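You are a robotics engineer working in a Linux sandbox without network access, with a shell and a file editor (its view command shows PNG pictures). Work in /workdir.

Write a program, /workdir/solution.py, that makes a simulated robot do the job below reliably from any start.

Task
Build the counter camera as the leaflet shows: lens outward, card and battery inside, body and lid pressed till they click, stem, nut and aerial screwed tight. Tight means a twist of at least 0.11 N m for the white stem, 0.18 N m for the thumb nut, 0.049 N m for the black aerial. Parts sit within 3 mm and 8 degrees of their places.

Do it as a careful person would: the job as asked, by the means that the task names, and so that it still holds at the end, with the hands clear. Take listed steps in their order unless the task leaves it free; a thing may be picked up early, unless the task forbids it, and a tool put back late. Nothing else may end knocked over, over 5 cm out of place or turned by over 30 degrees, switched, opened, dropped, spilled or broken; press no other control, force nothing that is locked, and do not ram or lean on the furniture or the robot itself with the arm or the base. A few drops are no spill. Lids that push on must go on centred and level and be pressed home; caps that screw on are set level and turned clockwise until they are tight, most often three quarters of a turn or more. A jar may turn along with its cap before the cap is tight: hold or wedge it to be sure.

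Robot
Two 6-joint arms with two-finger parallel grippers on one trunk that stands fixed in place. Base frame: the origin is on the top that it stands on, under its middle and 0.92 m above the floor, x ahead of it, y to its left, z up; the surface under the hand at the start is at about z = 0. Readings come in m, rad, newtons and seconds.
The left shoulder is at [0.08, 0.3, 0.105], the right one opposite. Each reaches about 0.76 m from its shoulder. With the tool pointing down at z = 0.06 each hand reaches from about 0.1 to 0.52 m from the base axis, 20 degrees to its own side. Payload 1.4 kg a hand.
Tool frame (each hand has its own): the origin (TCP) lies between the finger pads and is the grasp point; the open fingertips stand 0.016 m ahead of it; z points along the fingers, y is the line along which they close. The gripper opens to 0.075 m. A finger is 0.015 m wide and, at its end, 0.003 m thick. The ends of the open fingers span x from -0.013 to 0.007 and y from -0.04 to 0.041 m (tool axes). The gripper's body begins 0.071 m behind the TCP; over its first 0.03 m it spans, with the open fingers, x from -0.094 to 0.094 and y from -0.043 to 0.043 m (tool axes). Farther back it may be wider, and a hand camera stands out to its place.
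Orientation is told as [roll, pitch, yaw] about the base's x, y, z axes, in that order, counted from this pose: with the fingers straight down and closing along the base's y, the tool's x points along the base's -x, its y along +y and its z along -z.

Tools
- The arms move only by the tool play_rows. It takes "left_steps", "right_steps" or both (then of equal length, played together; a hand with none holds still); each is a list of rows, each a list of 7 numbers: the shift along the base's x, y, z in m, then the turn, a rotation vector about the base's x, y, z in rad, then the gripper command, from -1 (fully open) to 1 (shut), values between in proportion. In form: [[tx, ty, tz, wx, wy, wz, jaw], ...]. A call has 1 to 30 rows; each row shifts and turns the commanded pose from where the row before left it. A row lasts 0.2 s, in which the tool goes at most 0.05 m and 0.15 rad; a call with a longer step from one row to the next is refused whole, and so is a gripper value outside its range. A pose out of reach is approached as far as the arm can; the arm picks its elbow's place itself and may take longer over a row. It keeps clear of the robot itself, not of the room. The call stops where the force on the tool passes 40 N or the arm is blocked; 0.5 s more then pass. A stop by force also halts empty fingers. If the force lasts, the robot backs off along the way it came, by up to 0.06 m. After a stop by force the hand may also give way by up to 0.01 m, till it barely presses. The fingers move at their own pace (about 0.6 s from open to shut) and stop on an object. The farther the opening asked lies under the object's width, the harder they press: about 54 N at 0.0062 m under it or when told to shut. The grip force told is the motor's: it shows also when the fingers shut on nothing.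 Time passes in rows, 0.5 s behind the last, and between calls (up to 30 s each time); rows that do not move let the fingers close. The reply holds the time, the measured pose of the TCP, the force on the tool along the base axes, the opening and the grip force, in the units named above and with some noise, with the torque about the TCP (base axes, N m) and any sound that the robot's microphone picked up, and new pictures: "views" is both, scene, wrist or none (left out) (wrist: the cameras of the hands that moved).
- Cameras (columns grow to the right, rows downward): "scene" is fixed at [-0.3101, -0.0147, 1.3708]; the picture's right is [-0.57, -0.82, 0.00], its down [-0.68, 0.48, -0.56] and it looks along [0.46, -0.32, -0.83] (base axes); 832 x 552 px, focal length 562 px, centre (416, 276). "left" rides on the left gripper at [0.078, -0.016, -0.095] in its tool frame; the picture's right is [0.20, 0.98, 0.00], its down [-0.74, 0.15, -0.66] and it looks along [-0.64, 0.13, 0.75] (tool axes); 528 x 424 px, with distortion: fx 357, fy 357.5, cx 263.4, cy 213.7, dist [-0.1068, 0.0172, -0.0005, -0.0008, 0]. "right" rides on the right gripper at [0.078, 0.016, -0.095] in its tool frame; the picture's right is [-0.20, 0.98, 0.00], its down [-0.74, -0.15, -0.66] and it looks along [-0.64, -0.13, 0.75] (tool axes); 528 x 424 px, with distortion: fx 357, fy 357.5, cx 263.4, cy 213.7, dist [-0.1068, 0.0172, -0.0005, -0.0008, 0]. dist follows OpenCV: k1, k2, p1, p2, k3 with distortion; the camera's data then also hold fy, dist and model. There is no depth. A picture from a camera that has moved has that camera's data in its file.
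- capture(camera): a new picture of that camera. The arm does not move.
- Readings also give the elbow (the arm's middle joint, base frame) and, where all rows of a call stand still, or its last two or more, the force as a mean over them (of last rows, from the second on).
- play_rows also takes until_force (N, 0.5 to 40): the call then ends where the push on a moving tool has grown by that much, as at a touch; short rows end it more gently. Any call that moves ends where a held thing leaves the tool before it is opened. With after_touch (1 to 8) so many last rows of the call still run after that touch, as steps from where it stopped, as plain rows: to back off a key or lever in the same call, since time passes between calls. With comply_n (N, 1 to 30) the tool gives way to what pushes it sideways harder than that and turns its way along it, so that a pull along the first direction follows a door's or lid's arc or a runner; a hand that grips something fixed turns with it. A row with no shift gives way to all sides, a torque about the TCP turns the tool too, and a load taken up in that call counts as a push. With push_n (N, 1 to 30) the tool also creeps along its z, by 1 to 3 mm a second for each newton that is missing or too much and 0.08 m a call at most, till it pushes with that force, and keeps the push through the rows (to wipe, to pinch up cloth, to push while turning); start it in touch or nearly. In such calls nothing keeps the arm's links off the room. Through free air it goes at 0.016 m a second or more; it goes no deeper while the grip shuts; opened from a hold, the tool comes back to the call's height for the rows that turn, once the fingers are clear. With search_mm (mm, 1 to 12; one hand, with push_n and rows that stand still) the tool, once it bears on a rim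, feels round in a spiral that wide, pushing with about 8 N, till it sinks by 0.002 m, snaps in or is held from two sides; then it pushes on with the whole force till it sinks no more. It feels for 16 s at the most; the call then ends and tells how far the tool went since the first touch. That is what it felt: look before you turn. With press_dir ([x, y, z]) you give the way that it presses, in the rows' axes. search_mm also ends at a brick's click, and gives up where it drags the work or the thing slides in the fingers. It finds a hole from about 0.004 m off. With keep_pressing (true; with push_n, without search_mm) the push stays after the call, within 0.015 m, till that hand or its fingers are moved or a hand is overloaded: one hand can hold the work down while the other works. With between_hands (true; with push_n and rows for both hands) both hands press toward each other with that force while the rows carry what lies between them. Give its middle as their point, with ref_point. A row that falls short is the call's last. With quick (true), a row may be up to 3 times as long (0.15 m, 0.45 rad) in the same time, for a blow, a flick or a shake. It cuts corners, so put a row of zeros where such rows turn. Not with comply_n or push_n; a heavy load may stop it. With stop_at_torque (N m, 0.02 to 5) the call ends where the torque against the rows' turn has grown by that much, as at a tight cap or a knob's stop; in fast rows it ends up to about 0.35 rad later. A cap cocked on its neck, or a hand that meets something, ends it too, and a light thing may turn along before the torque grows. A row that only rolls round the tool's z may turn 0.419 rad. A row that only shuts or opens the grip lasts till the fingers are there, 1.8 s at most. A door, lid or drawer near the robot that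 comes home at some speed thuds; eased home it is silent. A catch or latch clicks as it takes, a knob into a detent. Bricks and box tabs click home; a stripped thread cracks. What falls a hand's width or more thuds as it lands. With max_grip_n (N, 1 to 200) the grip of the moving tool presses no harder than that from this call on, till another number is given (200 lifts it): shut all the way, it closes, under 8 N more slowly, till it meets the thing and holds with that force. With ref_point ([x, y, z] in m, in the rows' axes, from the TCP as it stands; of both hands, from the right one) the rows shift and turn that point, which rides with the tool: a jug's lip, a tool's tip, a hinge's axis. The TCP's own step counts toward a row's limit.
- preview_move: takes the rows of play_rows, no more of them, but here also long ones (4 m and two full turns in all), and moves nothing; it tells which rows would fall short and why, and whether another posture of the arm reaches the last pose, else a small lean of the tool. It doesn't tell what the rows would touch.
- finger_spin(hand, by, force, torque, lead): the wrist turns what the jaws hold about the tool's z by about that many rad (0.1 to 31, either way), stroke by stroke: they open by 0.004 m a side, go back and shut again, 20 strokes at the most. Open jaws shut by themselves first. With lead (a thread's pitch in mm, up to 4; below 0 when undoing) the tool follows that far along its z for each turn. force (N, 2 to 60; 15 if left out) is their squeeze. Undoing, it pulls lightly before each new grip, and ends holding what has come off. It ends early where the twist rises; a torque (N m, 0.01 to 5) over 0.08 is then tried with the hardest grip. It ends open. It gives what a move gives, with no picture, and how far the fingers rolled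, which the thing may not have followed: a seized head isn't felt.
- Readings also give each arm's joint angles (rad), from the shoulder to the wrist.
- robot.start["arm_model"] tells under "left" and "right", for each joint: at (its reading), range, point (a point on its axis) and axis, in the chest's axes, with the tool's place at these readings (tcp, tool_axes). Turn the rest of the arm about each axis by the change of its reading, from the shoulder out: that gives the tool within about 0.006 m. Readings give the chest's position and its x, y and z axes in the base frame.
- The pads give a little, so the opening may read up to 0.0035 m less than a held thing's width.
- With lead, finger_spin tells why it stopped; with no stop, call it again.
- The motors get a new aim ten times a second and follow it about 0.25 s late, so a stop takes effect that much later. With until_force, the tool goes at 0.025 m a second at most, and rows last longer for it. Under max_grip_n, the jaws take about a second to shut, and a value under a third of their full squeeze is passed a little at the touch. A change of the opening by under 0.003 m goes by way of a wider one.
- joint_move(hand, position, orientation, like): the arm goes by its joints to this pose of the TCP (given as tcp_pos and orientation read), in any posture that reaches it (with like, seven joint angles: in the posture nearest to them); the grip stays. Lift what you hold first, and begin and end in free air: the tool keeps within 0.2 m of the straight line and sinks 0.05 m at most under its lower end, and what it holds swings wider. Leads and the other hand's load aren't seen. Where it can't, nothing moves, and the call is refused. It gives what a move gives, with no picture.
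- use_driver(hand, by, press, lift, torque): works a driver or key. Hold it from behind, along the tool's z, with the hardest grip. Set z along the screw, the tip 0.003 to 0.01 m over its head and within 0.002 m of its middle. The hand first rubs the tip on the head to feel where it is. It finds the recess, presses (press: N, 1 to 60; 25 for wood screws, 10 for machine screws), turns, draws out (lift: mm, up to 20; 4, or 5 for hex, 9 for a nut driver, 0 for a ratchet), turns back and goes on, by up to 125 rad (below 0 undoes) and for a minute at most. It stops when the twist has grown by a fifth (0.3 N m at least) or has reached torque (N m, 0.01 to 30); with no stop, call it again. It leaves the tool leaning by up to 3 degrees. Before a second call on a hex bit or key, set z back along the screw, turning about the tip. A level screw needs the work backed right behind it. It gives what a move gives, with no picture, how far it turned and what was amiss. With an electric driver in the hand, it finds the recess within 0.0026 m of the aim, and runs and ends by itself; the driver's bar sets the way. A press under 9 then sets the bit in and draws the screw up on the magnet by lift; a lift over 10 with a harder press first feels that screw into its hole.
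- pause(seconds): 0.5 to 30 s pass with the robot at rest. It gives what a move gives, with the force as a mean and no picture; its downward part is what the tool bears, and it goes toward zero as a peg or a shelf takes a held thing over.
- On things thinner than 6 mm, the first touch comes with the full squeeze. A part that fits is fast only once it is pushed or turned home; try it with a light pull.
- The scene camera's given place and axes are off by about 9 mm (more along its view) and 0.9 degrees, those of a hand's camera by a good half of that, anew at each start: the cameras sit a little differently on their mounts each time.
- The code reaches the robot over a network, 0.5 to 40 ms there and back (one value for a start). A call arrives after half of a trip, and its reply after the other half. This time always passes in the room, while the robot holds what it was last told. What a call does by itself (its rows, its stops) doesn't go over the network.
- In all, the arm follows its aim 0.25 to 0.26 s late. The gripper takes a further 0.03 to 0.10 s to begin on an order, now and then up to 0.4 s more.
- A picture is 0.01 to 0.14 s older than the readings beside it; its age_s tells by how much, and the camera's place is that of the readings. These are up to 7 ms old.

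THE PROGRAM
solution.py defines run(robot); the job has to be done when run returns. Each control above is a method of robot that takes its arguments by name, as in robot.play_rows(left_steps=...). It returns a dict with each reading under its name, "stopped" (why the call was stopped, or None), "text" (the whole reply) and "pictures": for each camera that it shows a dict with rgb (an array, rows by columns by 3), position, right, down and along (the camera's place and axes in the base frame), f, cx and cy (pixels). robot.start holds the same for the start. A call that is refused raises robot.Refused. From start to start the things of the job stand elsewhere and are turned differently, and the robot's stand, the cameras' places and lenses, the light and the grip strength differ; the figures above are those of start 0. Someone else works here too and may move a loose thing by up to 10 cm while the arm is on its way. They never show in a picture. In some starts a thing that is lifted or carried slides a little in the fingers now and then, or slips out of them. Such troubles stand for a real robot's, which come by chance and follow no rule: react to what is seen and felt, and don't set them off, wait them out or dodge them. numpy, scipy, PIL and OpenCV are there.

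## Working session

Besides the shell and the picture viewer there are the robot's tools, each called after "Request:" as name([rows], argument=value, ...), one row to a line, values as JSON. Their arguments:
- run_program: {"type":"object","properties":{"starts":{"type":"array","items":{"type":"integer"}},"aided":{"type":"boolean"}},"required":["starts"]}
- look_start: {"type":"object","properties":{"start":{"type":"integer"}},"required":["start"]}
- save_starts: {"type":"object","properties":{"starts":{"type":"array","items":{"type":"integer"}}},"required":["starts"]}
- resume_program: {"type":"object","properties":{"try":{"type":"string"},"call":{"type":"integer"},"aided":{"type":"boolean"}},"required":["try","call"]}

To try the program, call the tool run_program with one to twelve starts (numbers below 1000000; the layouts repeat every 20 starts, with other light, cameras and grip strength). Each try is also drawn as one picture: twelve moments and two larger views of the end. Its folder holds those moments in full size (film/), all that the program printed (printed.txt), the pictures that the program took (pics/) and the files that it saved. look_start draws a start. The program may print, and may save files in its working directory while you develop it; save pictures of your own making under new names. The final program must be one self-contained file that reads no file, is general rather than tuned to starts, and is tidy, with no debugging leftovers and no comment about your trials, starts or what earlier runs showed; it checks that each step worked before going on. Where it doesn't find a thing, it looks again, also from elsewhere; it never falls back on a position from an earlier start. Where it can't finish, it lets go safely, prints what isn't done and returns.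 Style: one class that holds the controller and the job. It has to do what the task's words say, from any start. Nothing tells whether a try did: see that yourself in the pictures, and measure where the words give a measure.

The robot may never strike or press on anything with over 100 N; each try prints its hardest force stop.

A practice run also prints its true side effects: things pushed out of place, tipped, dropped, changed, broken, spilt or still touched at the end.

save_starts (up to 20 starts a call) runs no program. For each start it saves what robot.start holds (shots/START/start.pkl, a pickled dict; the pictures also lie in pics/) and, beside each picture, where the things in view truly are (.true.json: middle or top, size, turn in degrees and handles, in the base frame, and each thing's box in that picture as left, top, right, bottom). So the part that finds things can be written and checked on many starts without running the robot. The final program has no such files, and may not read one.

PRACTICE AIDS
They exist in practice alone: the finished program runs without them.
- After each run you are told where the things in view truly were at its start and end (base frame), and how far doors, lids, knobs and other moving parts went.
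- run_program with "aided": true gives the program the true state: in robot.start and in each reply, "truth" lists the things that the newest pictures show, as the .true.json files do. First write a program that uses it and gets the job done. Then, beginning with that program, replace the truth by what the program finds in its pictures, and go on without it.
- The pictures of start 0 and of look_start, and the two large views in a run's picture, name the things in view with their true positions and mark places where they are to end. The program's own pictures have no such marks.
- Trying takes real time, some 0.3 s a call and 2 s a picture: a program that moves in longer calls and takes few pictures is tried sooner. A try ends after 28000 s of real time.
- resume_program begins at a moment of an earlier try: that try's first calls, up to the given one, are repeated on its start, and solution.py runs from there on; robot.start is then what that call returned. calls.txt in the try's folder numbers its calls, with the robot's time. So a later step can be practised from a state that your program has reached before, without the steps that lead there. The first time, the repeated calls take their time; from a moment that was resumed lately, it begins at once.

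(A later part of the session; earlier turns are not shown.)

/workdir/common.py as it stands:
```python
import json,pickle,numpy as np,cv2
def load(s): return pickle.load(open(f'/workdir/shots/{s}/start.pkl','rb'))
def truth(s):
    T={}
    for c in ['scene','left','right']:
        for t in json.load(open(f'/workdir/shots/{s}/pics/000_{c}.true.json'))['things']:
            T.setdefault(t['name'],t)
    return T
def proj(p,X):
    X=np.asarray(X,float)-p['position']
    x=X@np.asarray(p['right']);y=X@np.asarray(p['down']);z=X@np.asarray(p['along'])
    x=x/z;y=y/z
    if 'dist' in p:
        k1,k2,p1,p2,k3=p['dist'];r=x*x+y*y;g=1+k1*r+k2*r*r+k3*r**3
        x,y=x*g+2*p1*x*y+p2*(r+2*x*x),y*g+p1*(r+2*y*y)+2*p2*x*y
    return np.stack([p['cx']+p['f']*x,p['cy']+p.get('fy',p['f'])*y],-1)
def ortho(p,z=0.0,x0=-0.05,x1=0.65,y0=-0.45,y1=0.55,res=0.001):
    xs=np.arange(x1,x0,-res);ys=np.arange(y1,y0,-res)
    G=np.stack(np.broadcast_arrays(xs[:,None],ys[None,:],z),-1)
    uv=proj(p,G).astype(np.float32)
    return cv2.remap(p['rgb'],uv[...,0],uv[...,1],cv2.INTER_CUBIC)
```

View /workdir/runs/002_start0/film.png

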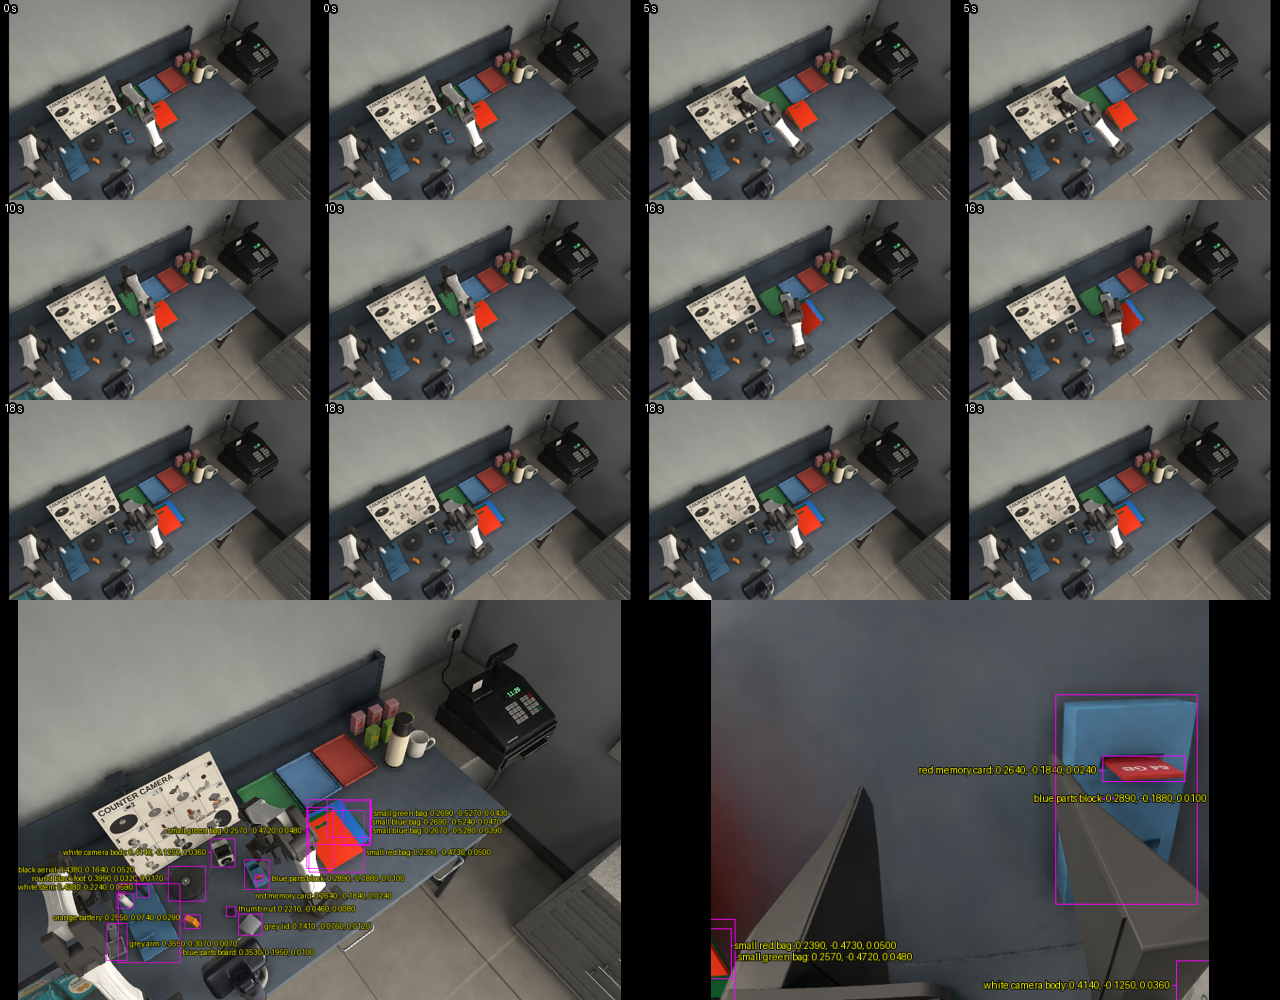

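```bash
cd /workdir; cat > kin.py <<'E'
import numpy as np
from scipy.spatial.transform import Rotation as Rot
R0=np.diag([-1.,1,-1])
def rot(v):
    v=np.asarray(v,float);a=np.linalg.norm(v)
    if a<1e-12: return np.eye(3)
    k=v/a;K=np.array([[0,-k[2],k[1]],[k[2],0,-k[0]],[-k[1],k[0],0]])
    return np.eye(3)+np.sin(a)*K+(1-np.cos(a))*K@K
def rvec(R): return Rot.from_matrix(R).as_rotvec()
def Rof(rpy): return Rot.from_euler('xyz',rpy).as_matrix()@R0
def pose(R=None,p=(0,0,0)):
    T=np.eye(4);T[:3,3]=p
    if R is not None:T[:3,:3]=R
    return T
J=[0,1,3,4,5,6]
class Arm:
    def __init__(s,start,h):
        m=start['arm_model'][h];c=np.array(start['chest position'])
        s.at=np.array(m['at'])[J];s.rng=np.array(m['range'])[J];s.pt=np.array(m['point'])[J]+c
        s.ax=np.array(m['axis'])[J];s.ax/=np.linalg.norm(s.ax,axis=1)[:,None]
        s.T=pose(Rot.from_matrix(np.array(m['tool_axes']).T).as_matrix(),np.array(m['tcp'])+c)
    def fk(s,q,full=False):
        T=np.eye(4);P=[];A=[]
        for i in range(6):
            P.append(T[:3,:3]@s.pt[i]+T[:3,3]);A.append(T[:3,:3]@s.ax[i])
            R=rot(s.ax[i]*(q[i]-s.at[i]));T=T@pose(R,s.pt[i]-R@s.pt[i])
        T=T@s.T
        return (T,np.array(P),np.array(A)) if full else T
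    def ik(s,T,q=None,it=60):
        q=s.at.copy() if q is None else np.array(q)
        for _ in range(it):
            C,P,A=s.fk(q,True)
            e=np.r_[T[:3,3]-C[:3,3],0.3*rvec(T[:3,:3]@C[:3,:3].T)]
            if np.linalg.norm(e)<1e-5:return q,True
            Jm=np.vstack([np.cross(A,C[:3,3]-P).T,0.3*A.T])
            d=np.linalg.solve(Jm.T@Jm+1e-5*np.eye(6),Jm.T@e);q=q+d*min(1,0.4/np.abs(d).max())
        return q,False
    def margin(s,q): return np.minimum(q-s.rng[:,0],s.rng[:,1]-q)
E
python3 -c "
from kin import *; from common import *
import pickle
L=pickle.load(open('runs/002_start0/log.pkl','rb'))
st=L[0][2];a=Arm(st,'right')
for n,k,r in L:
    if 'right_tcp_pos' in r:
        T=a.fk(np.array(r['right_joint angles'])[J]);print(np.round((T[:3,3]-r['right_tcp_pos'])*1000,1),np.round(rvec(T[:3,:3]@Rof(r['right_orientation']).T),3))
print(a.pt,a.ax,a.T)
for s in range(20):
    st=load(s);print(s,st['chest position'],st['left_tcp_pos'],st['right_tcp_pos'],st['arm_model']['left']['point'][0],st['pictures']['left']['f'],st['pictures']['left']['dist'], st['pictures']['right']['f'])
for pitch in [0,-3,-5,-10,-20,-30,-45,-60,-90]:
    out=[]
    for r in np.arange(0.1,0.72,0.04):
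        best=None;q=None
        for z in np.arange(0,0.5,0.005):
            q1,ok=a.ik(pose(Rof([0,np.radians(pitch),0]),[0.06+r,-0.3,z]),q)
            if ok:q=q1
            if ok and a.margin(q1).min()>0:best=(z,z) if best is None else (best[0],z)
        out.append('%.2f:'%r+('%.0f-%.0f'%(best[0]*1000,best[1]*1000) if best else '-'))
    print(pitch,' '.join(out))
"

```

```text
[-0.1  0.3 -0.6] [-0.     0.002  0.003]
[ 0.1 -0.3 -0.5] [-0.     0.001  0.   ]
[-0.1  0.3 -0.4] [0.001 0.001 0.   ]
[ 0.3  0.  -0.6] [0.    0.001 0.   ]
[ 0.2 -0.  -0.2] [0.    0.    0.001]
[ 0.2  0.1 -0.2] [0.    0.    0.001]
[ 0.2  0.5 -0.8] [-0.     0.001 -0.   ]
[0.2 0.5 0.1] [ 0.001 -0.001 -0.   ]
[-0.  -0.3 -0. ] [-0.002 -0.001 -0.003]
[ 0.5 -0.4 -0.1] [0.    0.    0.001]
[0.2 0.3 0. ] [-0.     0.002  0.002]
[ 0.1  0.  -0.2] [-0.001 -0.001 -0.   ]
[-0.1 -0.3 -0.4] [-0.     0.002  0.   ]
[[ 0.0603 -0.3     0.0639]
 [ 0.0803 -0.2998  0.1048]
 [ 0.1981 -0.2989  0.3411]
 [ 0.4498 -0.2969  0.3572]
 [ 0.4868 -0.2966  0.2819]
 [ 0.4462 -0.2968  0.248 ]] [[ 0.          0.          1.        ]
 [-0.00799974  0.999968    0.        ]
 [-0.00799974  0.999968    0.        ]
 [-0.00799974  0.999968    0.        ]
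 [-0.99942988 -0.00800024  0.03280098]
 [-0.03279862  0.00279988 -0.99945806]] [[-0.99946007 -0.0019035  -0.03280146  0.3979    ]
 [-0.001997    0.99999404  0.00281799 -0.2965    ]
 [ 0.0327959   0.00288197 -0.99945791  0.1185    ]
 [ 0.          0.          0.          1.        ]]
0 [0.0003, 0.0, 0.1048] [0.3983, 0.2962, 0.1123] [0.3977, -0.2964, 0.1189] [0.06, 0.3, -0.0409] 357.0 [-0.1068  0.0172 -0.0005 -0.0008  0.    ] 357.0
1 [-0.0001, -0.0002, 0.1051] [0.397, 0.2966, 0.1033] [0.3982, -0.2969, 0.1164] [0.06, 0.3, -0.0409] 357.0 [-0.1068  0.0172 -0.0005 -0.0008  0.    ] 357.0
2 [0.0002, 0.0, 0.1048] [0.3967, 0.2968, 0.1103] [0.3967, -0.2968, 0.1189] [0.06, 0.3, -0.0409] 357.0 [-0.1068  0.0172 -0.0005 -0.0008  0.    ] 357.0
3 [-0.0, 0.0001, 0.1051] [0.3935, 0.2964, 0.111] [0.3977, -0.2964, 0.1177] [0.06, 0.3, -0.0409] 357.0 [-0.1068  0.0172 -0.0005 -0.0008  0.    ] 357.0
4 [-0.0001, 0.0, 0.1049] [0.3972, 0.2964, 0.11] [0.397, -0.2969, 0.1189] [0.06, 0.3, -0.0409] 357.0 [-0.1068  0.0172 -0.0005 -0.0008  0.    ] 357.0
5 [-0.0001, 0.0001, 0.105] [0.3972, 0.2968, 0.1098] [0.3972, -0.2969, 0.1179] [0.06, 0.3, -0.0409] 357.0 [-0.1068  0.0172 -0.0005 -0.0008  0.    ] 357.0
6 [0.0001, -0.0001, 0.1049] [0.3985, 0.2967, 0.1101] [0.3974, -0.2964, 0.1243] [0.06, 0.3, -0.0409] 357.0 [-0.1068  0.0172 -0.0005 -0.0008  0.    ] 357.0
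7 [0.0001, -0.0001, 0.1051] [0.3959, 0.2964, 0.11] [0.3973, -0.2968, 0.1184] [0.06, 0.3, -0.0409] 357.0 [-0.1068  0.0172 -0.0005 -0.0008  0.    ] 357.0
8 [0.0001, -0.0, 0.1051] [0.3972, 0.2971, 0.1101] [0.3971, -0.2968, 0.1186] [0.06, 0.3, -0.0409] 357.0 [-0.1068  0.0172 -0.0005 -0.0008  0.    ] 357.0
9 [-0.0, 0.0001, 0.105] [0.3974, 0.2961, 0.1251] [0.3987, -0.2966, 0.1156] [0.06, 0.3, -0.0409] 357.0 [-0.1068  0.0172 -0.0005 -0.0008  0.    ] 357.0
10 [0.0001, 0.0, 0.1048] [0.3983, 0.296, 0.1013] [0.3982, -0.2965, 0.1214] [0.06, 0.3, -0.0409] 357.0 [-0.1068  0.0172 -0.0005 -0.0008  0.    ] 357.0
11 [-0.0001, 0.0001, 0.105] [0.3973, 0.2964, 0.1123] [0.3943, -0.2964, 0.1213] [0.06, 0.3, -0.0409] 357.0 [-0.1068  0.0172 -0.0005 -0.0008  0.    ] 357.0
12 [0.0, -0.0, 0.1049] [0.3989, 0.2966, 0.1072] [0.3978, -0.2968, 0.1179] [0.06, 0.3, -0.0409] 357.0 [-0.1068  0.0172 -0.0005 -0.0008  0.    ] 357.0
13 [-0.0, -0.0, 0.105] [0.3975, 0.2964, 0.11] [0.3978, -0.296, 0.1181] [0.06, 0.3, -0.0409] 357.0 [-0.1068  0.0172 -0.0005 -0.0008  0.    ] 357.0
14 [0.0, 0.0, 0.1051] [0.397, 0.2969, 0.1112] [0.3952, -0.2965, 0.1201] [0.06, 0.3, -0.0409] 357.0 [-0.1068  0.0172 -0.0005 -0.0008  0.    ] 357.0
15 [0.0, 0.0, 0.1051] [0.3965, 0.2973, 0.1034] [0.3986, -0.2967, 0.1197] [0.06, 0.3, -0.0409] 357.0 [-0.1068  0.0172 -0.0005 -0.0008  0.    ] 357.0
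16 [0.0, 0.0, 0.105] [0.3985, 0.2966, 0.1277] [0.3976, -0.2966, 0.1168] [0.06, 0.3, -0.0409] 357.0 [-0.1068  0.0172 -0.0005 -0.0008  0.    ] 357.0
17 [-0.0, 0.0001, 0.105] [0.3975, 0.2966, 0.11] [0.3969, -0.2965, 0.1182] [0.06, 0.3, -0.0409] 357.0 [-0.1068  0.0172 -0.0005 -0.0008  0.    ] 357.0
18 [-0.0001, 0.0, 0.105] [0.3982, 0.2983, 0.1] [0.3976, -0.2968, 0.1177] [0.06, 0.3, -0.0409] 357.0 [-0.1068  0.0172 -0.0005 -0.0008  0.    ] 357.0
19 [-0.0, 0.0001, 0.105] [0.3983, 0.2963, 0.1079] [0.3987, -0.2972, 0.1256] [0.06, 0.3, -0.0409] 357.0 [-0.1068  0.0172 -0.0005 -0.0008  0.    ] 357.0
0 0.10:0-145 0.14:0-165 0.18:0-175 0.22:0-175 0.26:0-175 0.30:0-165 0.34:0-150 0.38:0-125 0.42:0-90 0.46:0-30 0.50:- 0.54:- 0.58:- 0.62:- 0.66:- 0.70:-
-3 0.10:0-155 0.14:0-170 0.18:0-185 0.22:0-190 0.26:0-185 0.30:0-180 0.34:0-165 0.38:0-145 0.42:0-110 0.46:0-60 0.50:- 0.54:- 0.58:- 0.62:- 0.66:- 0.70:-
-5 0.10:0-155 0.14:0-175 0.18:0-190 0.22:0-195 0.26:0-195 0.30:0-190 0.34:0-175 0.38:0-155 0.42:0-125 0.46:0-75 0.50:- 0.54:- 0.58:- 0.62:- 0.66:- 0.70:-
-10 0.10:0-165 0.14:0-190 0.18:0-205 0.22:0-215 0.26:0-215 0.30:0-210 0.34:0-200 0.38:0-185 0.42:0-155 0.46:0-115 0.50:0-45 0.54:- 0.58:- 0.62:- 0.66:- 0.70:-
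-20 0.10:0-190 0.14:0-220 0.18:0-240 0.22:0-250 0.26:0-260 0.30:0-255 0.34:0-250 0.38:0-235 0.42:0-215 0.46:0-185 0.50:0-135 0.54:0-55 0.58:- 0.62:- 0.66:- 0.70:-
-30 0.10:0-225 0.14:0-255 0.18:0-280 0.22:0-295 0.26:0-300 0.30:0-305 0.34:0-300 0.38:0-290 0.42:0-270 0.46:0-245 0.50:0-200 0.54:0-145 0.58:0-70 0.62:- 0.66:- 0.70:-
-45 0.10:65-290 0.14:0-325 0.18:0-350 0.22:0-365 0.26:0-375 0.30:0-375 0.34:0-375 0.38:0-365 0.42:0-345 0.46:0-320 0.50:0-290 0.54:0-250 0.58:0-200 0.62:0-135 0.66:0-25 0.70:-
-60 0.10:155-370 0.14:115-405 0.18:45-425 0.22:35-440 0.26:15-445 0.30:0-445 0.34:0-440 0.38:0-430 0.42:0-415 0.46:0-395 0.50:0-370 0.54:0-340 0.58:0-300 0.62:0-255 0.66:0-190 0.70:0-95
-90 0.10:305-495 0.14:280-495 0.18:245-495 0.22:- 0.26:- 0.30:140-495 0.34:95-495 0.38:80-495 0.42:70-495 0.46:50-495 0.50:20-495 0.54:0-490 0.58:0-465 0.62:0-430 0.66:0-385 0.70:0-330
```

View /workdir/runs/002_start0/pics/007_right.png

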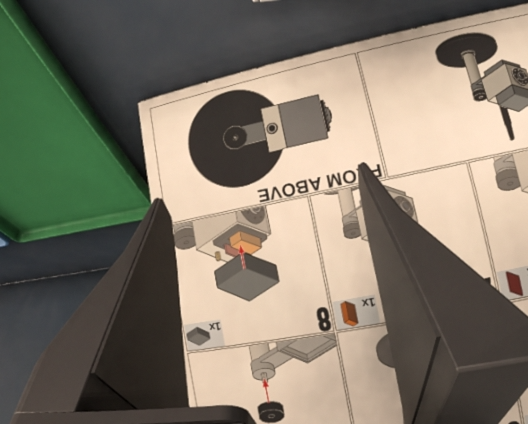

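```bash
cd /workdir; cat > dev.py <<'E'
import numpy as np, pickle, os, time, sys
from kin import *
def campose(p): 
    M=np.array([p['right'],p['down'],p['along']]).T
    return pose(Rot.from_matrix(M).as_matrix(),p['position'])
inv=np.linalg.inv
class X:
    def __init__(s,robot):
        s.r=robot; s.last=robot.start; s.log=[('start',None,robot.start)]
        st=robot.start if 'arm_model' in robot.start else pickle.load(open('/workdir/shots/0/start.pkl','rb'))
        s.arm={h:Arm(st,h) for h in('left','right')}
        st0=pickle.load(open('/workdir/shots/0/start.pkl','rb'))
        s.eye={h:inv(pose(Rof(st0[h+'_orientation']),st0[h+'_tcp_pos']))@campose(st0['pictures'][h]) for h in('left','right')}
        s.cmd={h:s.read(h) for h in('left','right')}
        s.jaw={'left':-1,'right':-1}
    def read(s,h): return pose(Rof(s.last[h+'_orientation']),s.last[h+'_tcp_pos'])
    def q(s,h): return np.array(s.last[h+'_joint angles'])[J]
    def call(s,n,**k):
        t=time.time()
        r=getattr(s.r,n)(**k); s.log.append((n,k,r))
        if 'left_tcp_pos' in r: s.last=r
        extra=[l for l in r['text'].split('\n') if not any(l.startswith(a) for a in('t:','left_','right_','chest','left joints','right joints'))]
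        print('#%d'%(len(s.log)-1),n,round(time.time()-t,1),'t',r.get('t'),extra,flush=True)
        if r.get('stopped') and 'commanded pose is now' in r['stopped']:
            for h in('left','right'):
                if h+'_steps' in k: s.cmd[h]=s.read(h)
        return r
    def rows(s,h,path,**k):
        rows=[];C=s.cmd[h]
        for T in path:
            rows.append([float(v) for v in[*(T[:3,3]-C[:3,3]),*rvec(T[:3,:3]@C[:3,:3].T),s.jaw[h]]]);C=T
        s.cmd[h]=C
        while rows:
            part,rows=rows[:30],rows[30:]
            kk=dict(k)
            if rows: kk.pop('views',None)
            r=s.call('play_rows',**{h+'_steps':part},**kk)
            if r.get('stopped') or 'out of reach' in r['text']:
                s.cmd[h]=s.read(h)
                if 'until_force' not in k: raise RuntimeError(r['text'])
                break
        return r
    def line(s,h,T,step=0.03,turn=0.12,still=0,**k):
        C=s.cmd[h];d=T[:3,3]-C[:3,3];w=rvec(T[:3,:3]@C[:3,:3].T)
        n=int(max(1,np.ceil(np.linalg.norm(d)/step),np.ceil(np.linalg.norm(w)/turn)))
        return s.rows(h,[pose(rot(w*i/n)@C[:3,:3],C[:3,3]+d*i/n) for i in range(1,n+1)]+[T]*still,**k)
    def joints(s,h,q,still=1,**k):
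        a=s.arm[h];q0,ok=a.ik(s.cmd[h],s.q(h))
        for n in range(1,200):
            P=[a.fk(q0+(q-q0)*i/n) for i in range(n+1)]
            if all(np.linalg.norm(A[:3,3]-B[:3,3])<0.04 and np.linalg.norm(rvec(A[:3,:3]@B[:3,:3].T))<0.135 for A,B in zip(P,P[1:])):break
        return s.rows(h,P[1:]+[P[-1]]*still,**k)
    def go(s,h,T,**k):
        q,ok=s.arm[h].ik(T,s.q(h))
        if not ok or s.arm[h].margin(q).min()<0.03: print('unreachable',q);return None
        return s.joints(h,q,**k)
    def viewpose(s,h,P,dist,elev,azim,px=(264,110),roll=0):
        d=np.array([np.cos(elev)*np.cos(azim),np.cos(elev)*np.sin(azim),-np.sin(elev)])
        ray=np.array([(px[0]-263.4)/357,(px[1]-213.7)/357,1]);ray=s.eye[h][:3,:3]@ray/np.linalg.norm(ray)
        side=np.array([-np.sin(azim),np.cos(azim),0])
        R=rot(d*roll)@Rot.align_vectors([d,side],[ray,[0,1,0]],weights=[np.inf,1])[0].as_matrix()
        return pose(R,np.array(P)-d*dist-R@s.eye[h][:3,3])
    def save(s): pickle.dump(s.log,open('log.pkl','wb'))
E
cat > solution.py <<'E'
import sys; sys.path.insert(0,'/workdir')
from dev import *
D=np.radians
def look(x,h,P,dist,elev,azim,px=(264,110),zmin=0.1):
    T=x.viewpose(h,P,dist,D(elev),D(azim),px)
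    if T[2,3]<zmin: print('low',T[:3,3]);return
    print('look',P,dist,elev,azim,T[:3,3].round(3))
    x.go(h,T,views='wrist')
def run(robot):
    x=X(robot)
    try:
        x.go('right',pose(Rof([0,-0.6,0]),[0.42,-0.28,0.22]))
        for P in [(0.60,-0.15,0.05),(0.60,-0.04,0.05),(0.60,0.06,0.05),(0.66,0.06,0.11),(0.66,-0.04,0.11),(0.66,-0.15,0.11)]:
            look(x,'right',P,0.2,40,15,px=(264,150))
        x.go('right',pose(Rof([0,-0.6,0]),[0.42,-0.28,0.22]))
        B=(0.414,-0.125,0.05)
        for el,az in [(70,25),(55,0),(45,-30),(45,40),(60,70),(40,80)]:
            look(x,'right',B,0.17,el,az,zmin=0.11)
        B=(0.27,-0.185,0.03)
        for el,az in [(65,25),(60,70)]:
            look(x,'right',B,0.16,el,az,zmin=0.09)
        look(x,'right',(0.221,-0.046,0.01),0.17,65,60,zmin=0.085)
        look(x,'right',(0.399,0.032,0.02),0.2,55,45,zmin=0.1)
        x.go('right',pose(Rof([0,-0.6,0]),[0.42,-0.28,0.22]))
        x.go('left',pose(Rof([0,-0.6,0]),[0.36,0.28,0.22]))
        look(x,'left',(0.438,0.2,0.07),0.2,40,-10,zmin=0.13)
        look(x,'left',(0.355,0.307,0.01),0.2,60,0,zmin=0.11)
        look(x,'left',(0.355,0.307,0.01),0.2,60,-60,zmin=0.11)
        look(x,'left',(0.255,0.074,0.03),0.18,55,-50,zmin=0.1)
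        look(x,'left',(0.399,0.032,0.02),0.2,55,-45,zmin=0.1)
    finally: x.save()
E
cat > mock.py <<'E'
import sys,importlib
from common import *; from kin import *
class Mock:
    class Refused(Exception):pass
    def __init__(s,n=0):
        s.start=load(n);s.st=dict(s.start);s.a={h:Arm(s.start,h) for h in('left','right')}
    def play_rows(s,**k):
        for h in('left','right'):
            if h+'_steps' in k:
                T=pose(Rof(s.st[h+'_orientation']),s.st[h+'_tcp_pos']);q=np.array(s.st[h+'_joint angles'])[J];lo=9
                for r in k[h+'_steps']:
                    T=pose(rot(r[3:6])@T[:3,:3],T[:3,3]+r[:3]);q,ok=s.a[h].ik(T,q);lo=min(lo,T[2,3])
                    assert ok and s.a[h].margin(q).min()>0,q
                s.st=dict(s.st);s.st[h+'_tcp_pos']=T[:3,3];s.st[h+'_orientation']=Rot.from_matrix(T[:3,:3]@R0).as_euler('xyz');s.st[h+'_joint angles']=np.insert(q,2,0)
                print('   mock',h,len(k[h+'_steps']),T[:3,3].round(3),'lowest %.3f'%lo,q.round(2))
        return s.st
if __name__=='__main__':
    import solution,dev;dev.X.save=lambda s:0;solution.run(Mock(int(sys.argv[1]) if len(sys.argv)>1 else 0))
E
python3 mock.py | grep -v '^#'
```

```text
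   mock right 6 [ 0.42 -0.28  0.22] lowest 0.136 [0.07 0.   1.51 1.03 1.61 0.05]
look (0.6, -0.15, 0.05) 0.2 40 15 [ 0.555 -0.166  0.115]
unreachable [ 2.39114982e-01  1.18250217e+00  9.38838333e-04  1.62092530e+00
  1.47348145e+00 -7.43770841e-02]
look (0.6, -0.04, 0.05) 0.2 40 15 [ 0.555 -0.056  0.115]
unreachable [0.43997822 1.1667328  0.09858409 1.52642379 1.54096365 0.11520814]
look (0.6, 0.06, 0.05) 0.2 40 15 [0.555 0.044 0.115]
unreachable [0.59516661 1.18213644 0.14360423 1.46174759 1.59395823 0.26114139]
look (0.66, 0.06, 0.11) 0.2 40 15 [0.615 0.044 0.175]
unreachable [ 0.54195686  1.2312384  -0.05950995  1.60794739  1.57768352  0.21287699]
look (0.66, -0.04, 0.11) 0.2 40 15 [ 0.615 -0.056  0.175]
unreachable [ 0.39663943  1.19742266 -0.05797973  1.64698684  1.52652022  0.07514975]
look (0.66, -0.15, 0.11) 0.2 40 15 [ 0.615 -0.166  0.175]
unreachable [ 0.21362901  1.16959827 -0.05619401  1.68841601  1.46513716 -0.09808564]
   mock right 2 [ 0.42 -0.28  0.22] lowest 0.220 [0.07 0.   1.51 1.03 1.61 0.05]
low [ 0.42759021 -0.12578204  0.10899342]
look (0.414, -0.125, 0.05) 0.17 55 0 [ 0.41  -0.131  0.11 ]
   mock right 6 [ 0.41  -0.131  0.11 ] lowest 0.110 [0.41 0.43 1.35 1.17 1.57 0.37]
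low [ 0.39859036 -0.12355365  0.10853187]
low [ 0.40737047 -0.13898565  0.10853187]
look (0.414, -0.125, 0.05) 0.17 60 70 [ 0.421 -0.126  0.11 ]
   mock right 11 [ 0.421 -0.126  0.11 ] lowest 0.110 [ 0.48  0.64  1.02  1.46  1.45 -0.78]
low [ 0.41703473 -0.14494617  0.107083  ]
low [ 0.28271921 -0.1861882   0.08075054]
low [ 0.27830685 -0.18104222  0.08151834]
low [ 0.2299874  -0.04333786  0.06981361]
look (0.399, 0.032, 0.02) 0.2 55 45 [0.389 0.013 0.105]
   mock right 5 [0.389 0.013 0.105] lowest 0.105 [ 0.74  0.8   0.78  1.39  1.48 -0.08]
   mock right 10 [ 0.42 -0.28  0.22] lowest 0.122 [0.07 0.   1.51 1.03 1.61 0.05]
   mock left 6 [0.36 0.28 0.22] lowest 0.136 [ 0.08 -0.22  1.71  1.06  1.62  0.07]
look (0.438, 0.2, 0.07) 0.2 40 -10 [0.397 0.213 0.146]
   mock left 4 [0.397 0.213 0.146] lowest 0.146 [0.22 0.05 1.72 0.93 1.51 0.01]
low [0.34110974 0.31291391 0.09558545]
low [0.35317646 0.32198628 0.09558545]
low [0.25321484 0.08532788 0.09766612]
look (0.399, 0.032, 0.02) 0.2 55 -45 [0.388 0.051 0.104]
   mock left 6 [0.388 0.051 0.104] lowest 0.104 [ 0.63  0.57  1.16  1.25  1.47 -0.19]
```

```bash
cd /workdir; python3 -c "
from common import *
p=load(0)['pictures']['scene']
def ray(u,v): return p['along']+(u-p['cx'])/p['f']*p['right']+(v-p['cy'])/p['f']*p['down']
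for b,t in [((171,387),(102,294)),((310,301),(264,208))]:
    r=ray(*b);B=p['position']-r*p['position'][2]/r[2];r=ray(*t);T=p['position']+r*(B[1]-p['position'][1])/r[1];print(B,T)
"
python3 - <<'E'
s=open('/workdir/solution.py').read()
a=s.index("        for P in [(0.60");b=s.index("        x.go('right',pose(Rof([0,-0.6,0]),[0.42,-0.28,0.22]))\n        B=")
s=s[:a]+"""        for P in [(0.585,-0.15,0.05),(0.585,-0.04,0.05),(0.585,0.06,0.05),(0.64,0.06,0.14),(0.64,-0.04,0.14),(0.64,-0.15,0.14)]:
            look(x,'right',P,0.21,28,15,px=(264,110),zmin=0.09)
"""+s[b:]
s=s.replace("0.17,el,az,zmin=0.11","0.175,el,az,zmin=0.105").replace("0.16,el,az,zmin=0.09","0.18,el,az,zmin=0.09").replace("0.17,65,60,zmin=0.085","0.19,65,60,zmin=0.085").replace("0.2,60,0,zmin=0.11","0.2,60,0,zmin=0.09").replace("0.2,60,-60,zmin=0.11","0.22,60,-60,zmin=0.11").replace("0.18,55,-50,zmin=0.1","0.19,55,-50,zmin=0.1")
s=s.replace("        look(x,'left',(0.355,0.307,0.01),0.2,60,0","        x.go('left',pose(Rof([0,-0.3,0]),[0.35,0.32,0.17]))\n        look(x,'left',(0.355,0.307,0.01),0.2,60,0")
open('/workdir/solution.py','w').write(s)
E
python3 mock.py | grep -v '^#'
```

```text
[0.52236837 0.17947005 0.        ] [0.63293578 0.17947005 0.30999451]
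[ 0.54565882 -0.24296301  0.        ] [ 0.71841344 -0.24296301  0.23904961]
   mock right 6 [ 0.42 -0.28  0.22] lowest 0.136 [0.07 0.   1.51 1.03 1.61 0.05]
look (0.585, -0.15, 0.05) 0.21 28 15 [ 0.523 -0.173  0.121]
   mock right 6 [ 0.523 -0.173  0.121] lowest 0.121 [ 0.24  0.38  1.48  0.63  1.48 -0.05]
look (0.585, -0.04, 0.05) 0.21 28 15 [ 0.523 -0.063  0.121]
   mock right 4 [ 0.523 -0.063  0.121] lowest 0.121 [0.48 0.54 1.24 0.7  1.63 0.14]
look (0.585, 0.06, 0.05) 0.21 28 15 [0.523 0.037 0.121]
   mock right 4 [0.523 0.037 0.121] lowest 0.121 [0.65 0.84 0.73 0.92 1.73 0.28]
look (0.64, 0.06, 0.14) 0.21 28 15 [0.578 0.037 0.211]
unreachable [ 0.59396625  1.1343734  -0.06667115  1.42085495  1.69508927  0.22819166]
look (0.64, -0.04, 0.14) 0.21 28 15 [ 0.578 -0.063  0.211]
unreachable [ 0.42833208  1.07883415 -0.0552264   1.45875451  1.59457024  0.09666101]
look (0.64, -0.15, 0.14) 0.21 28 15 [ 0.578 -0.173  0.211]
unreachable [ 0.21270096  0.89439216  0.24029328  1.35698527  1.46326636 -0.07459248]
   mock right 12 [ 0.42 -0.28  0.22] lowest 0.136 [0.07 0.   1.51 1.03 1.61 0.05]
look (0.414, -0.125, 0.05) 0.175 70 25 [ 0.426 -0.127  0.114]
unreachable [ 0.41754251  0.92398791  0.54159889  1.75743556  1.49456114 -0.05420709]
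look (0.414, -0.125, 0.05) 0.175 55 0 [ 0.407 -0.131  0.114]
   mock right 6 [ 0.407 -0.131  0.114] lowest 0.114 [0.41 0.42 1.35 1.18 1.57 0.37]
look (0.414, -0.125, 0.05) 0.175 45 -30 [ 0.396 -0.122  0.112]
   mock right 6 [ 0.396 -0.122  0.112] lowest 0.112 [0.51 0.27 1.56 1.06 1.83 0.95]
look (0.414, -0.125, 0.05) 0.175 45 40 [ 0.405 -0.141  0.112]
   mock right 11 [ 0.405 -0.141  0.112] lowest 0.111 [ 0.39  0.27  1.56  0.99  1.39 -0.33]
look (0.414, -0.125, 0.05) 0.175 60 70 [ 0.42  -0.128  0.115]
   mock right 6 [ 0.42  -0.128  0.115] lowest 0.113 [ 0.47  0.63  1.02  1.47  1.45 -0.79]
look (0.414, -0.125, 0.05) 0.175 40 80 [ 0.416 -0.149  0.11 ]
   mock right 4 [ 0.416 -0.149  0.11 ] lowest 0.110 [ 0.32  0.38  1.42  1.19  1.14 -1.1 ]
look (0.27, -0.185, 0.03) 0.18 65 25 [ 0.275 -0.19   0.099]
   mock right 9 [ 0.275 -0.19   0.099] lowest 0.099 [ 0.43  0.05  1.88  1.21  1.49 -0.04]
look (0.27, -0.185, 0.03) 0.18 60 70 [ 0.275 -0.19   0.099]
   mock right 7 [ 0.275 -0.19   0.099] lowest 0.099 [ 0.51 -0.01  1.93  1.2   1.45 -0.75]
look (0.221, -0.046, 0.01) 0.19 65 60 [ 0.226 -0.051  0.088]
   mock right 6 [ 0.226 -0.051  0.088] lowest 0.088 [ 0.96  0.28  1.65  1.21  1.49 -0.12]
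look (0.399, 0.032, 0.02) 0.2 55 45 [0.389 0.013 0.105]
   mock right 6 [0.389 0.013 0.105] lowest 0.096 [ 0.74  0.8   0.78  1.39  1.48 -0.08]
   mock right 10 [ 0.42 -0.28  0.22] lowest 0.122 [0.07 0.   1.51 1.03 1.61 0.05]
   mock left 6 [0.36 0.28 0.22] lowest 0.136 [ 0.08 -0.22  1.71  1.06  1.62  0.07]
look (0.438, 0.2, 0.07) 0.2 40 -10 [0.397 0.213 0.146]
   mock left 4 [0.397 0.213 0.146] lowest 0.146 [0.22 0.05 1.72 0.93 1.51 0.01]
   mock left 5 [0.35 0.32 0.17] lowest 0.151 [-0.07 -0.03  1.66  1.21  1.55 -0.07]
look (0.355, 0.307, 0.01) 0.2 60 0 [0.341 0.313 0.096]
   mock left 3 [0.341 0.313 0.096] lowest 0.096 [-0.08  0.12  1.8   1.13  1.49 -0.11]
look (0.355, 0.307, 0.01) 0.22 60 -60 [0.348 0.331 0.113]
   mock left 9 [0.348 0.331 0.113] lowest 0.098 [-0.04  0.16  1.69  1.32  1.45 -1.13]
look (0.255, 0.074, 0.03) 0.19 55 -50 [0.25  0.09  0.106]
   mock left 8 [0.25  0.09  0.106] lowest 0.106 [ 0.8   0.05  1.84  1.08  1.48 -0.11]
look (0.399, 0.032, 0.02) 0.2 55 -45 [0.388 0.051 0.104]
   mock left 5 [0.388 0.051 0.104] lowest 0.104 [ 0.63  0.57  1.16  1.25  1.47 -0.19]
```

```bash
cd /workdir; python3 - <<'E'
s=open('/workdir/solution.py').read()
a=s.index("        for P in [(0.585");b=s.index("        x.go('right',pose(Rof([0,-0.6,0]),[0.42,-0.28,0.22]))\n        B=")
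s=s[:a]+"""        for P in [(0.565,-0.14,0.06),(0.565,-0.03,0.06),(0.565,0.09,0.06)]:
            look(x,'right',P,0.21,20,15,px=(264,110),zmin=0.09)
        for P in [(0.615,0.09,0.16),(0.615,-0.03,0.16),(0.615,-0.14,0.16)]:
            look(x,'right',P,0.22,8,15,px=(264,110),zmin=0.09)
"""+s[b:]
open('/workdir/solution.py','w').write(s)
E
python3 mock.py | grep -v '^#' | head -14
```

```text
   mock right 6 [ 0.42 -0.28  0.22] lowest 0.136 [0.07 0.   1.51 1.03 1.61 0.05]
look (0.565, -0.14, 0.06) 0.21 20 15 [ 0.494 -0.166  0.121]
   mock right 6 [ 0.494 -0.166  0.121] lowest 0.121 [ 0.28  0.17  1.81  0.36  1.5  -0.02]
look (0.565, -0.03, 0.06) 0.21 20 15 [ 0.494 -0.056  0.121]
   mock right 4 [ 0.494 -0.056  0.121] lowest 0.121 [0.54 0.34 1.6  0.41 1.69 0.16]
look (0.565, 0.09, 0.06) 0.21 20 15 [0.494 0.064 0.121]
   mock right 5 [0.494 0.064 0.121] lowest 0.121 [0.75 0.65 1.13 0.6  1.84 0.32]
look (0.615, 0.09, 0.16) 0.22 8 15 [0.524 0.059 0.205]
   mock right 4 [0.524 0.059 0.205] lowest 0.148 [0.73 0.59 1.02 0.56 1.89 0.22]
look (0.615, -0.03, 0.16) 0.22 8 15 [ 0.524 -0.061  0.205]
   mock right 5 [ 0.524 -0.061  0.205] lowest 0.205 [0.51 0.28 1.48 0.38 1.7  0.1 ]
look (0.615, -0.14, 0.16) 0.22 8 15 [ 0.524 -0.171  0.205]
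   mock right 4 [ 0.524 -0.171  0.205] lowest 0.205 [ 0.24  0.12  1.68  0.35  1.48 -0.05]
   mock right 6 [ 0.42 -0.28  0.22] lowest 0.206 [0.07 0.   1.51 1.03 1.61 0.05]
```

Request:
run_program(starts=[0], aided=true)

```text
start 0: the program ran to its end; ended at 44 s after 25 calls; force stops 0; side effects: none; picture: runs/003_start0/film.png
truly, at the start (base frame, m): round black foot middle [0.399, 0.032, 0.017], turned -63.0 degrees; grey arm middle [0.355, 0.307, 0.007], turned -98.0 degrees; red memory card middle [0.264, -0.184, 0.024], turned -98.0 degrees; orange battery middle [0.255, 0.074, 0.029], turned 33.0 degrees; white stem middle [0.438, 0.224, 0.059], turned -90.0 degrees; thumb nut middle [0.221, -0.046, 0.008], turned 156.0 degrees; white camera body middle [0.414, -0.125, 0.036], turned -98.0 degrees; grey lid middle [0.141, -0.076, 0.012], turned 108.0 degrees; black aerial middle [0.438, 0.164, 0.052], turned -90.0 degrees; blue parts board middle [0.353, 0.195, 0.01], turned -90.0 degrees; blue parts block middle [0.289, -0.188, 0.01], turned -98.0 degrees; green tray middle [0.527, -0.387, 0.008], turned -90.0 degrees; small green bag middle [0.298, -0.47, 0.049], its own corners [[0.194, -0.388, 0.049], [0.184, -0.538, 0.049], [0.384, -0.551, 0.048], [0.394, -0.401, 0.048]], 100% lying open; small red bag middle [0.296, -0.467, 0.045], its own corners [[0.187, -0.392, 0.044], [0.186, -0.542, 0.045], [0.386, -0.542, 0.044], [0.387, -0.392, 0.044]], 100% lying open; small red bag middle [0.297, -0.469, 0.041], its own corners [[0.187, -0.394, 0.041], [0.188, -0.544, 0.041], [0.388, -0.544, 0.04], [0.387, -0.394, 0.04]], 100% lying open; small blue bag middle [0.294, -0.468, 0.037], its own corners [[0.185, -0.394, 0.037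], [0.185, -0.544, 0.036], [0.385, -0.543, 0.036], [0.385, -0.393, 0.036]], 100% lying open
truly, at the end (base frame, m): round black foot middle [0.399, 0.032, 0.017], turned -63.0 degrees; grey arm middle [0.355, 0.307, 0.007], turned -98.0 degrees; red memory card middle [0.264, -0.184, 0.024], turned -98.0 degrees; orange battery middle [0.255, 0.074, 0.029], turned 33.0 degrees; thumb nut middle [0.221, -0.046, 0.008], turned 156.0 degrees; white camera body middle [0.414, -0.125, 0.036], turned -98.0 degrees; grey lid middle [0.141, -0.076, 0.012], turned 108.0 degrees; black aerial middle [0.438, 0.164, 0.052], turned -90.0 degrees; blue parts board middle [0.353, 0.195, 0.01], turned -90.0 degrees; camera leaflet middle [0.606, -0.047, 0.133], turned -87.0 degrees; blue parts block middle [0.289, -0.188, 0.01], turned -98.0 degrees; green tray middle [0.527, -0.387, 0.008], turned -90.0 degrees; small green bag middle [0.298, -0.47, 0.049], its own corners [[0.194, -0.388, 0.049], [0.184, -0.538, 0.049], [0.384, -0.551, 0.048], [0.394, -0.401, 0.048]], 100% lying open; small red bag middle [0.294, -0.481, 0.051], its own corners [[0.19, -0.398, 0.051], [0.179, -0.547, 0.051], [0.379, -0.562, 0.05], [0.389, -0.412, 0.051]], 100% lying open; small green bag middle [0.296, -0.48, 0.043], its own corners [[0.18, -0.415, 0.043], [0.193, -0.564, 0.042], [0.392, -0.548, 0.042], [0.38, -0.398, 0.042]], 100% lying open; small blue bag middle [0.294, -0.481, 0.039], its own corners [[0.189, -0.399, 0.039], [0.18, -0.549, 0.038], [0.379, -0.562, 0.038], [0.389, -0.412, 0.038]], 100% lying open
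truly, parts that move: spares drawer slides from 0 (shut) to 250 (open) mm: 0 at the start, 0 to 0 on the way, 0 at the end; stationery drawer slides from 0 (shut) to 250 (open) mm: 0 at the start, 0 to 0 on the way, 0 at the end
#1 play_rows 2.6 t 1.8 []
look (0.565, -0.14, 0.06) 0.21 20 15 [ 0.494 -0.166  0.121]
#2 play_rows 3.9 t 3.5 []
look (0.565, -0.03, 0.06) 0.21 20 15 [ 0.494 -0.056  0.121]
#3 play_rows 2.7 t 4.9 []
look (0.565, 0.09, 0.06) 0.21 20 15 [0.494 0.064 0.121]
#4 play_rows 3.2 t 6.5 []
look (0.615, 0.09, 0.16) 0.22 8 15 [0.524 0.059 0.205]
#5 play_rows 3.4 t 7.8 []
look (0.615, -0.03, 0.16) 0.22 8 15 [ 0.524 -0.061  0.205]
#6 play_rows 2.8 t 9.4 []
look (0.615, -0.14, 0.16) 0.22 8 15 [ 0.524 -0.171  0.205]
#7 play_rows 3.1 t 10.8 []
#8 play_rows 2.6 t 12.5 []
look (0.414, -0.125, 0.05) 0.175 70 25 [ 0.426 -0.127  0.114]
unreachable [ 0.41754251  0.92398825  0.54159821  1.75743592  1.49456114 -0.05420709]
look (0.414, -0.125, 0.05) 0.175 55 0 [ 0.407 -0.131  0.114]
#9 play_rows 4.3 t 14.3 []
look (0.414, -0.125, 0.05) 0.175 45 -30 [ 0.396 -0.122  0.112]
#10 play_rows 3.9 t 16.1 []
look (0.414, -0.125, 0.05) 0.175 45 40 [ 0.405 -0.141  0.112]
#11 play_rows 4.6 t 18.8 []
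look (0.414, -0.125, 0.05) 0.175 60 70 [ 0.42  -0.128  0.115]
#12 play_rows 5.5 t 20.6 []
look (0.414, -0.125, 0.05) 0.175 40 80 [ 0.416 -0.149  0.11 ]
#13 play_rows 3.4 t 22.0 []
look (0.27, -0.185, 0.03) 0.18 65 25 [ 0.275 -0.19   0.099]
#14 play_rows 4.7 t 24.3 []
look (0.27, -0.185, 0.03) 0.18 60 70 [ 0.275 -0.19   0.099]
#15 play_rows 4.3 t 26.3 []
look (0.221, -0.046, 0.01) 0.19 65 60 [ 0.226 -0.051  0.088]
#16 play_rows 3.5 t 28.1 []
look (0.399, 0.032, 0.02) 0.2 55 45 [0.389 0.013 0.105]
#17 play_rows 3.5 t 29.8 []
#18 play_rows 3.8 t 32.4 []
#19 play_rows 2.2 t 34.1 []
look (0.438, 0.2, 0.07) 0.2 40 -10 [0.397 0.213 0.146]
#20 play_rows 2.8 t 35.5 []
#21 play_rows 2.3 t 37.1 []
look (0.355, 0.307, 0.01) 0.2 60 0 [0.341 0.313 0.096]
#22 play_rows 2.7 t 38.2 []
look (0.355, 0.307, 0.01) 0.22 60 -60 [0.348 0.331 0.113]
#23 play_rows 4.5 t 40.6 []
look (0.255, 0.074, 0.03) 0.19 55 -50 [0.25  0.09  0.106]
#24 play_rows 4.7 t 42.8 []
look (0.399, 0.032, 0.02) 0.2 55 -45 [0.388 0.051 0.104]
#25 play_rows 3.2 t 44.3 []
```

```bash
cd /workdir; ls runs/003_start0/pics/*.png | xargs -n1 basename | tr '\n' ' '; cat > mont.py <<'E'
import sys,cv2,numpy as np
def montage(ims,out,cols=3,labels=None):
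    h=max(i.shape[0] for i in ims);w=max(i.shape[1] for i in ims);rows=-(-len(ims)//cols)
    M=np.zeros((rows*h,cols*w,3),np.uint8)
    for k,i in enumerate(ims):
        y,x=k//cols*h,k%cols*w;M[y:y+i.shape[0],x:x+i.shape[1]]=i
        if labels: cv2.putText(M,str(labels[k]),(x+4,y+16),0,0.55,(0,255,255),1,cv2.LINE_AA)
    cv2.imwrite(out,M)
if __name__=='__main__':
    out,cols,sc,flip=sys.argv[1],int(sys.argv[2]),float(sys.argv[3]),int(sys.argv[4]);fs=sys.argv[5:]
    ims=[cv2.resize(cv2.imread(f),None,fx=sc,fy=sc,interpolation=cv2.INTER_CUBIC if sc>1 else cv2.INTER_AREA) for f in fs]
    if flip: ims=[i[::-1,::-1] for i in ims]
    montage(ims,out,cols,[f.split('/')[-1][:-4] for f in fs])
E
F=($(ls runs/003_start0/pics/*.png | grep -v 000_)); python3 mont.py v/a.png 3 1.2 1 ${F[3]} ${F[4]} ${F[5]} ${F[2]} ${F[1]} ${F[0]};  python3 mont.py v/b.png 3 1.2 1 ${F[@]:6:9}; python3 mont.py v/c.png 3 1.2 1 ${F[@]:15:6}
```

```text
000_left.png 000_right.png 000_scene.png 002_right.png 003_right.png 004_right.png 006_right.png 007_right.png 008_right.png 011_right.png 012_right.png 013_right.png 015_right.png 016_right.png 017_right.png 019_right.png 020_right.png 021_right.png 025_left.png 028_left.png 029_left.png 031_left.png 032_left.png 
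```

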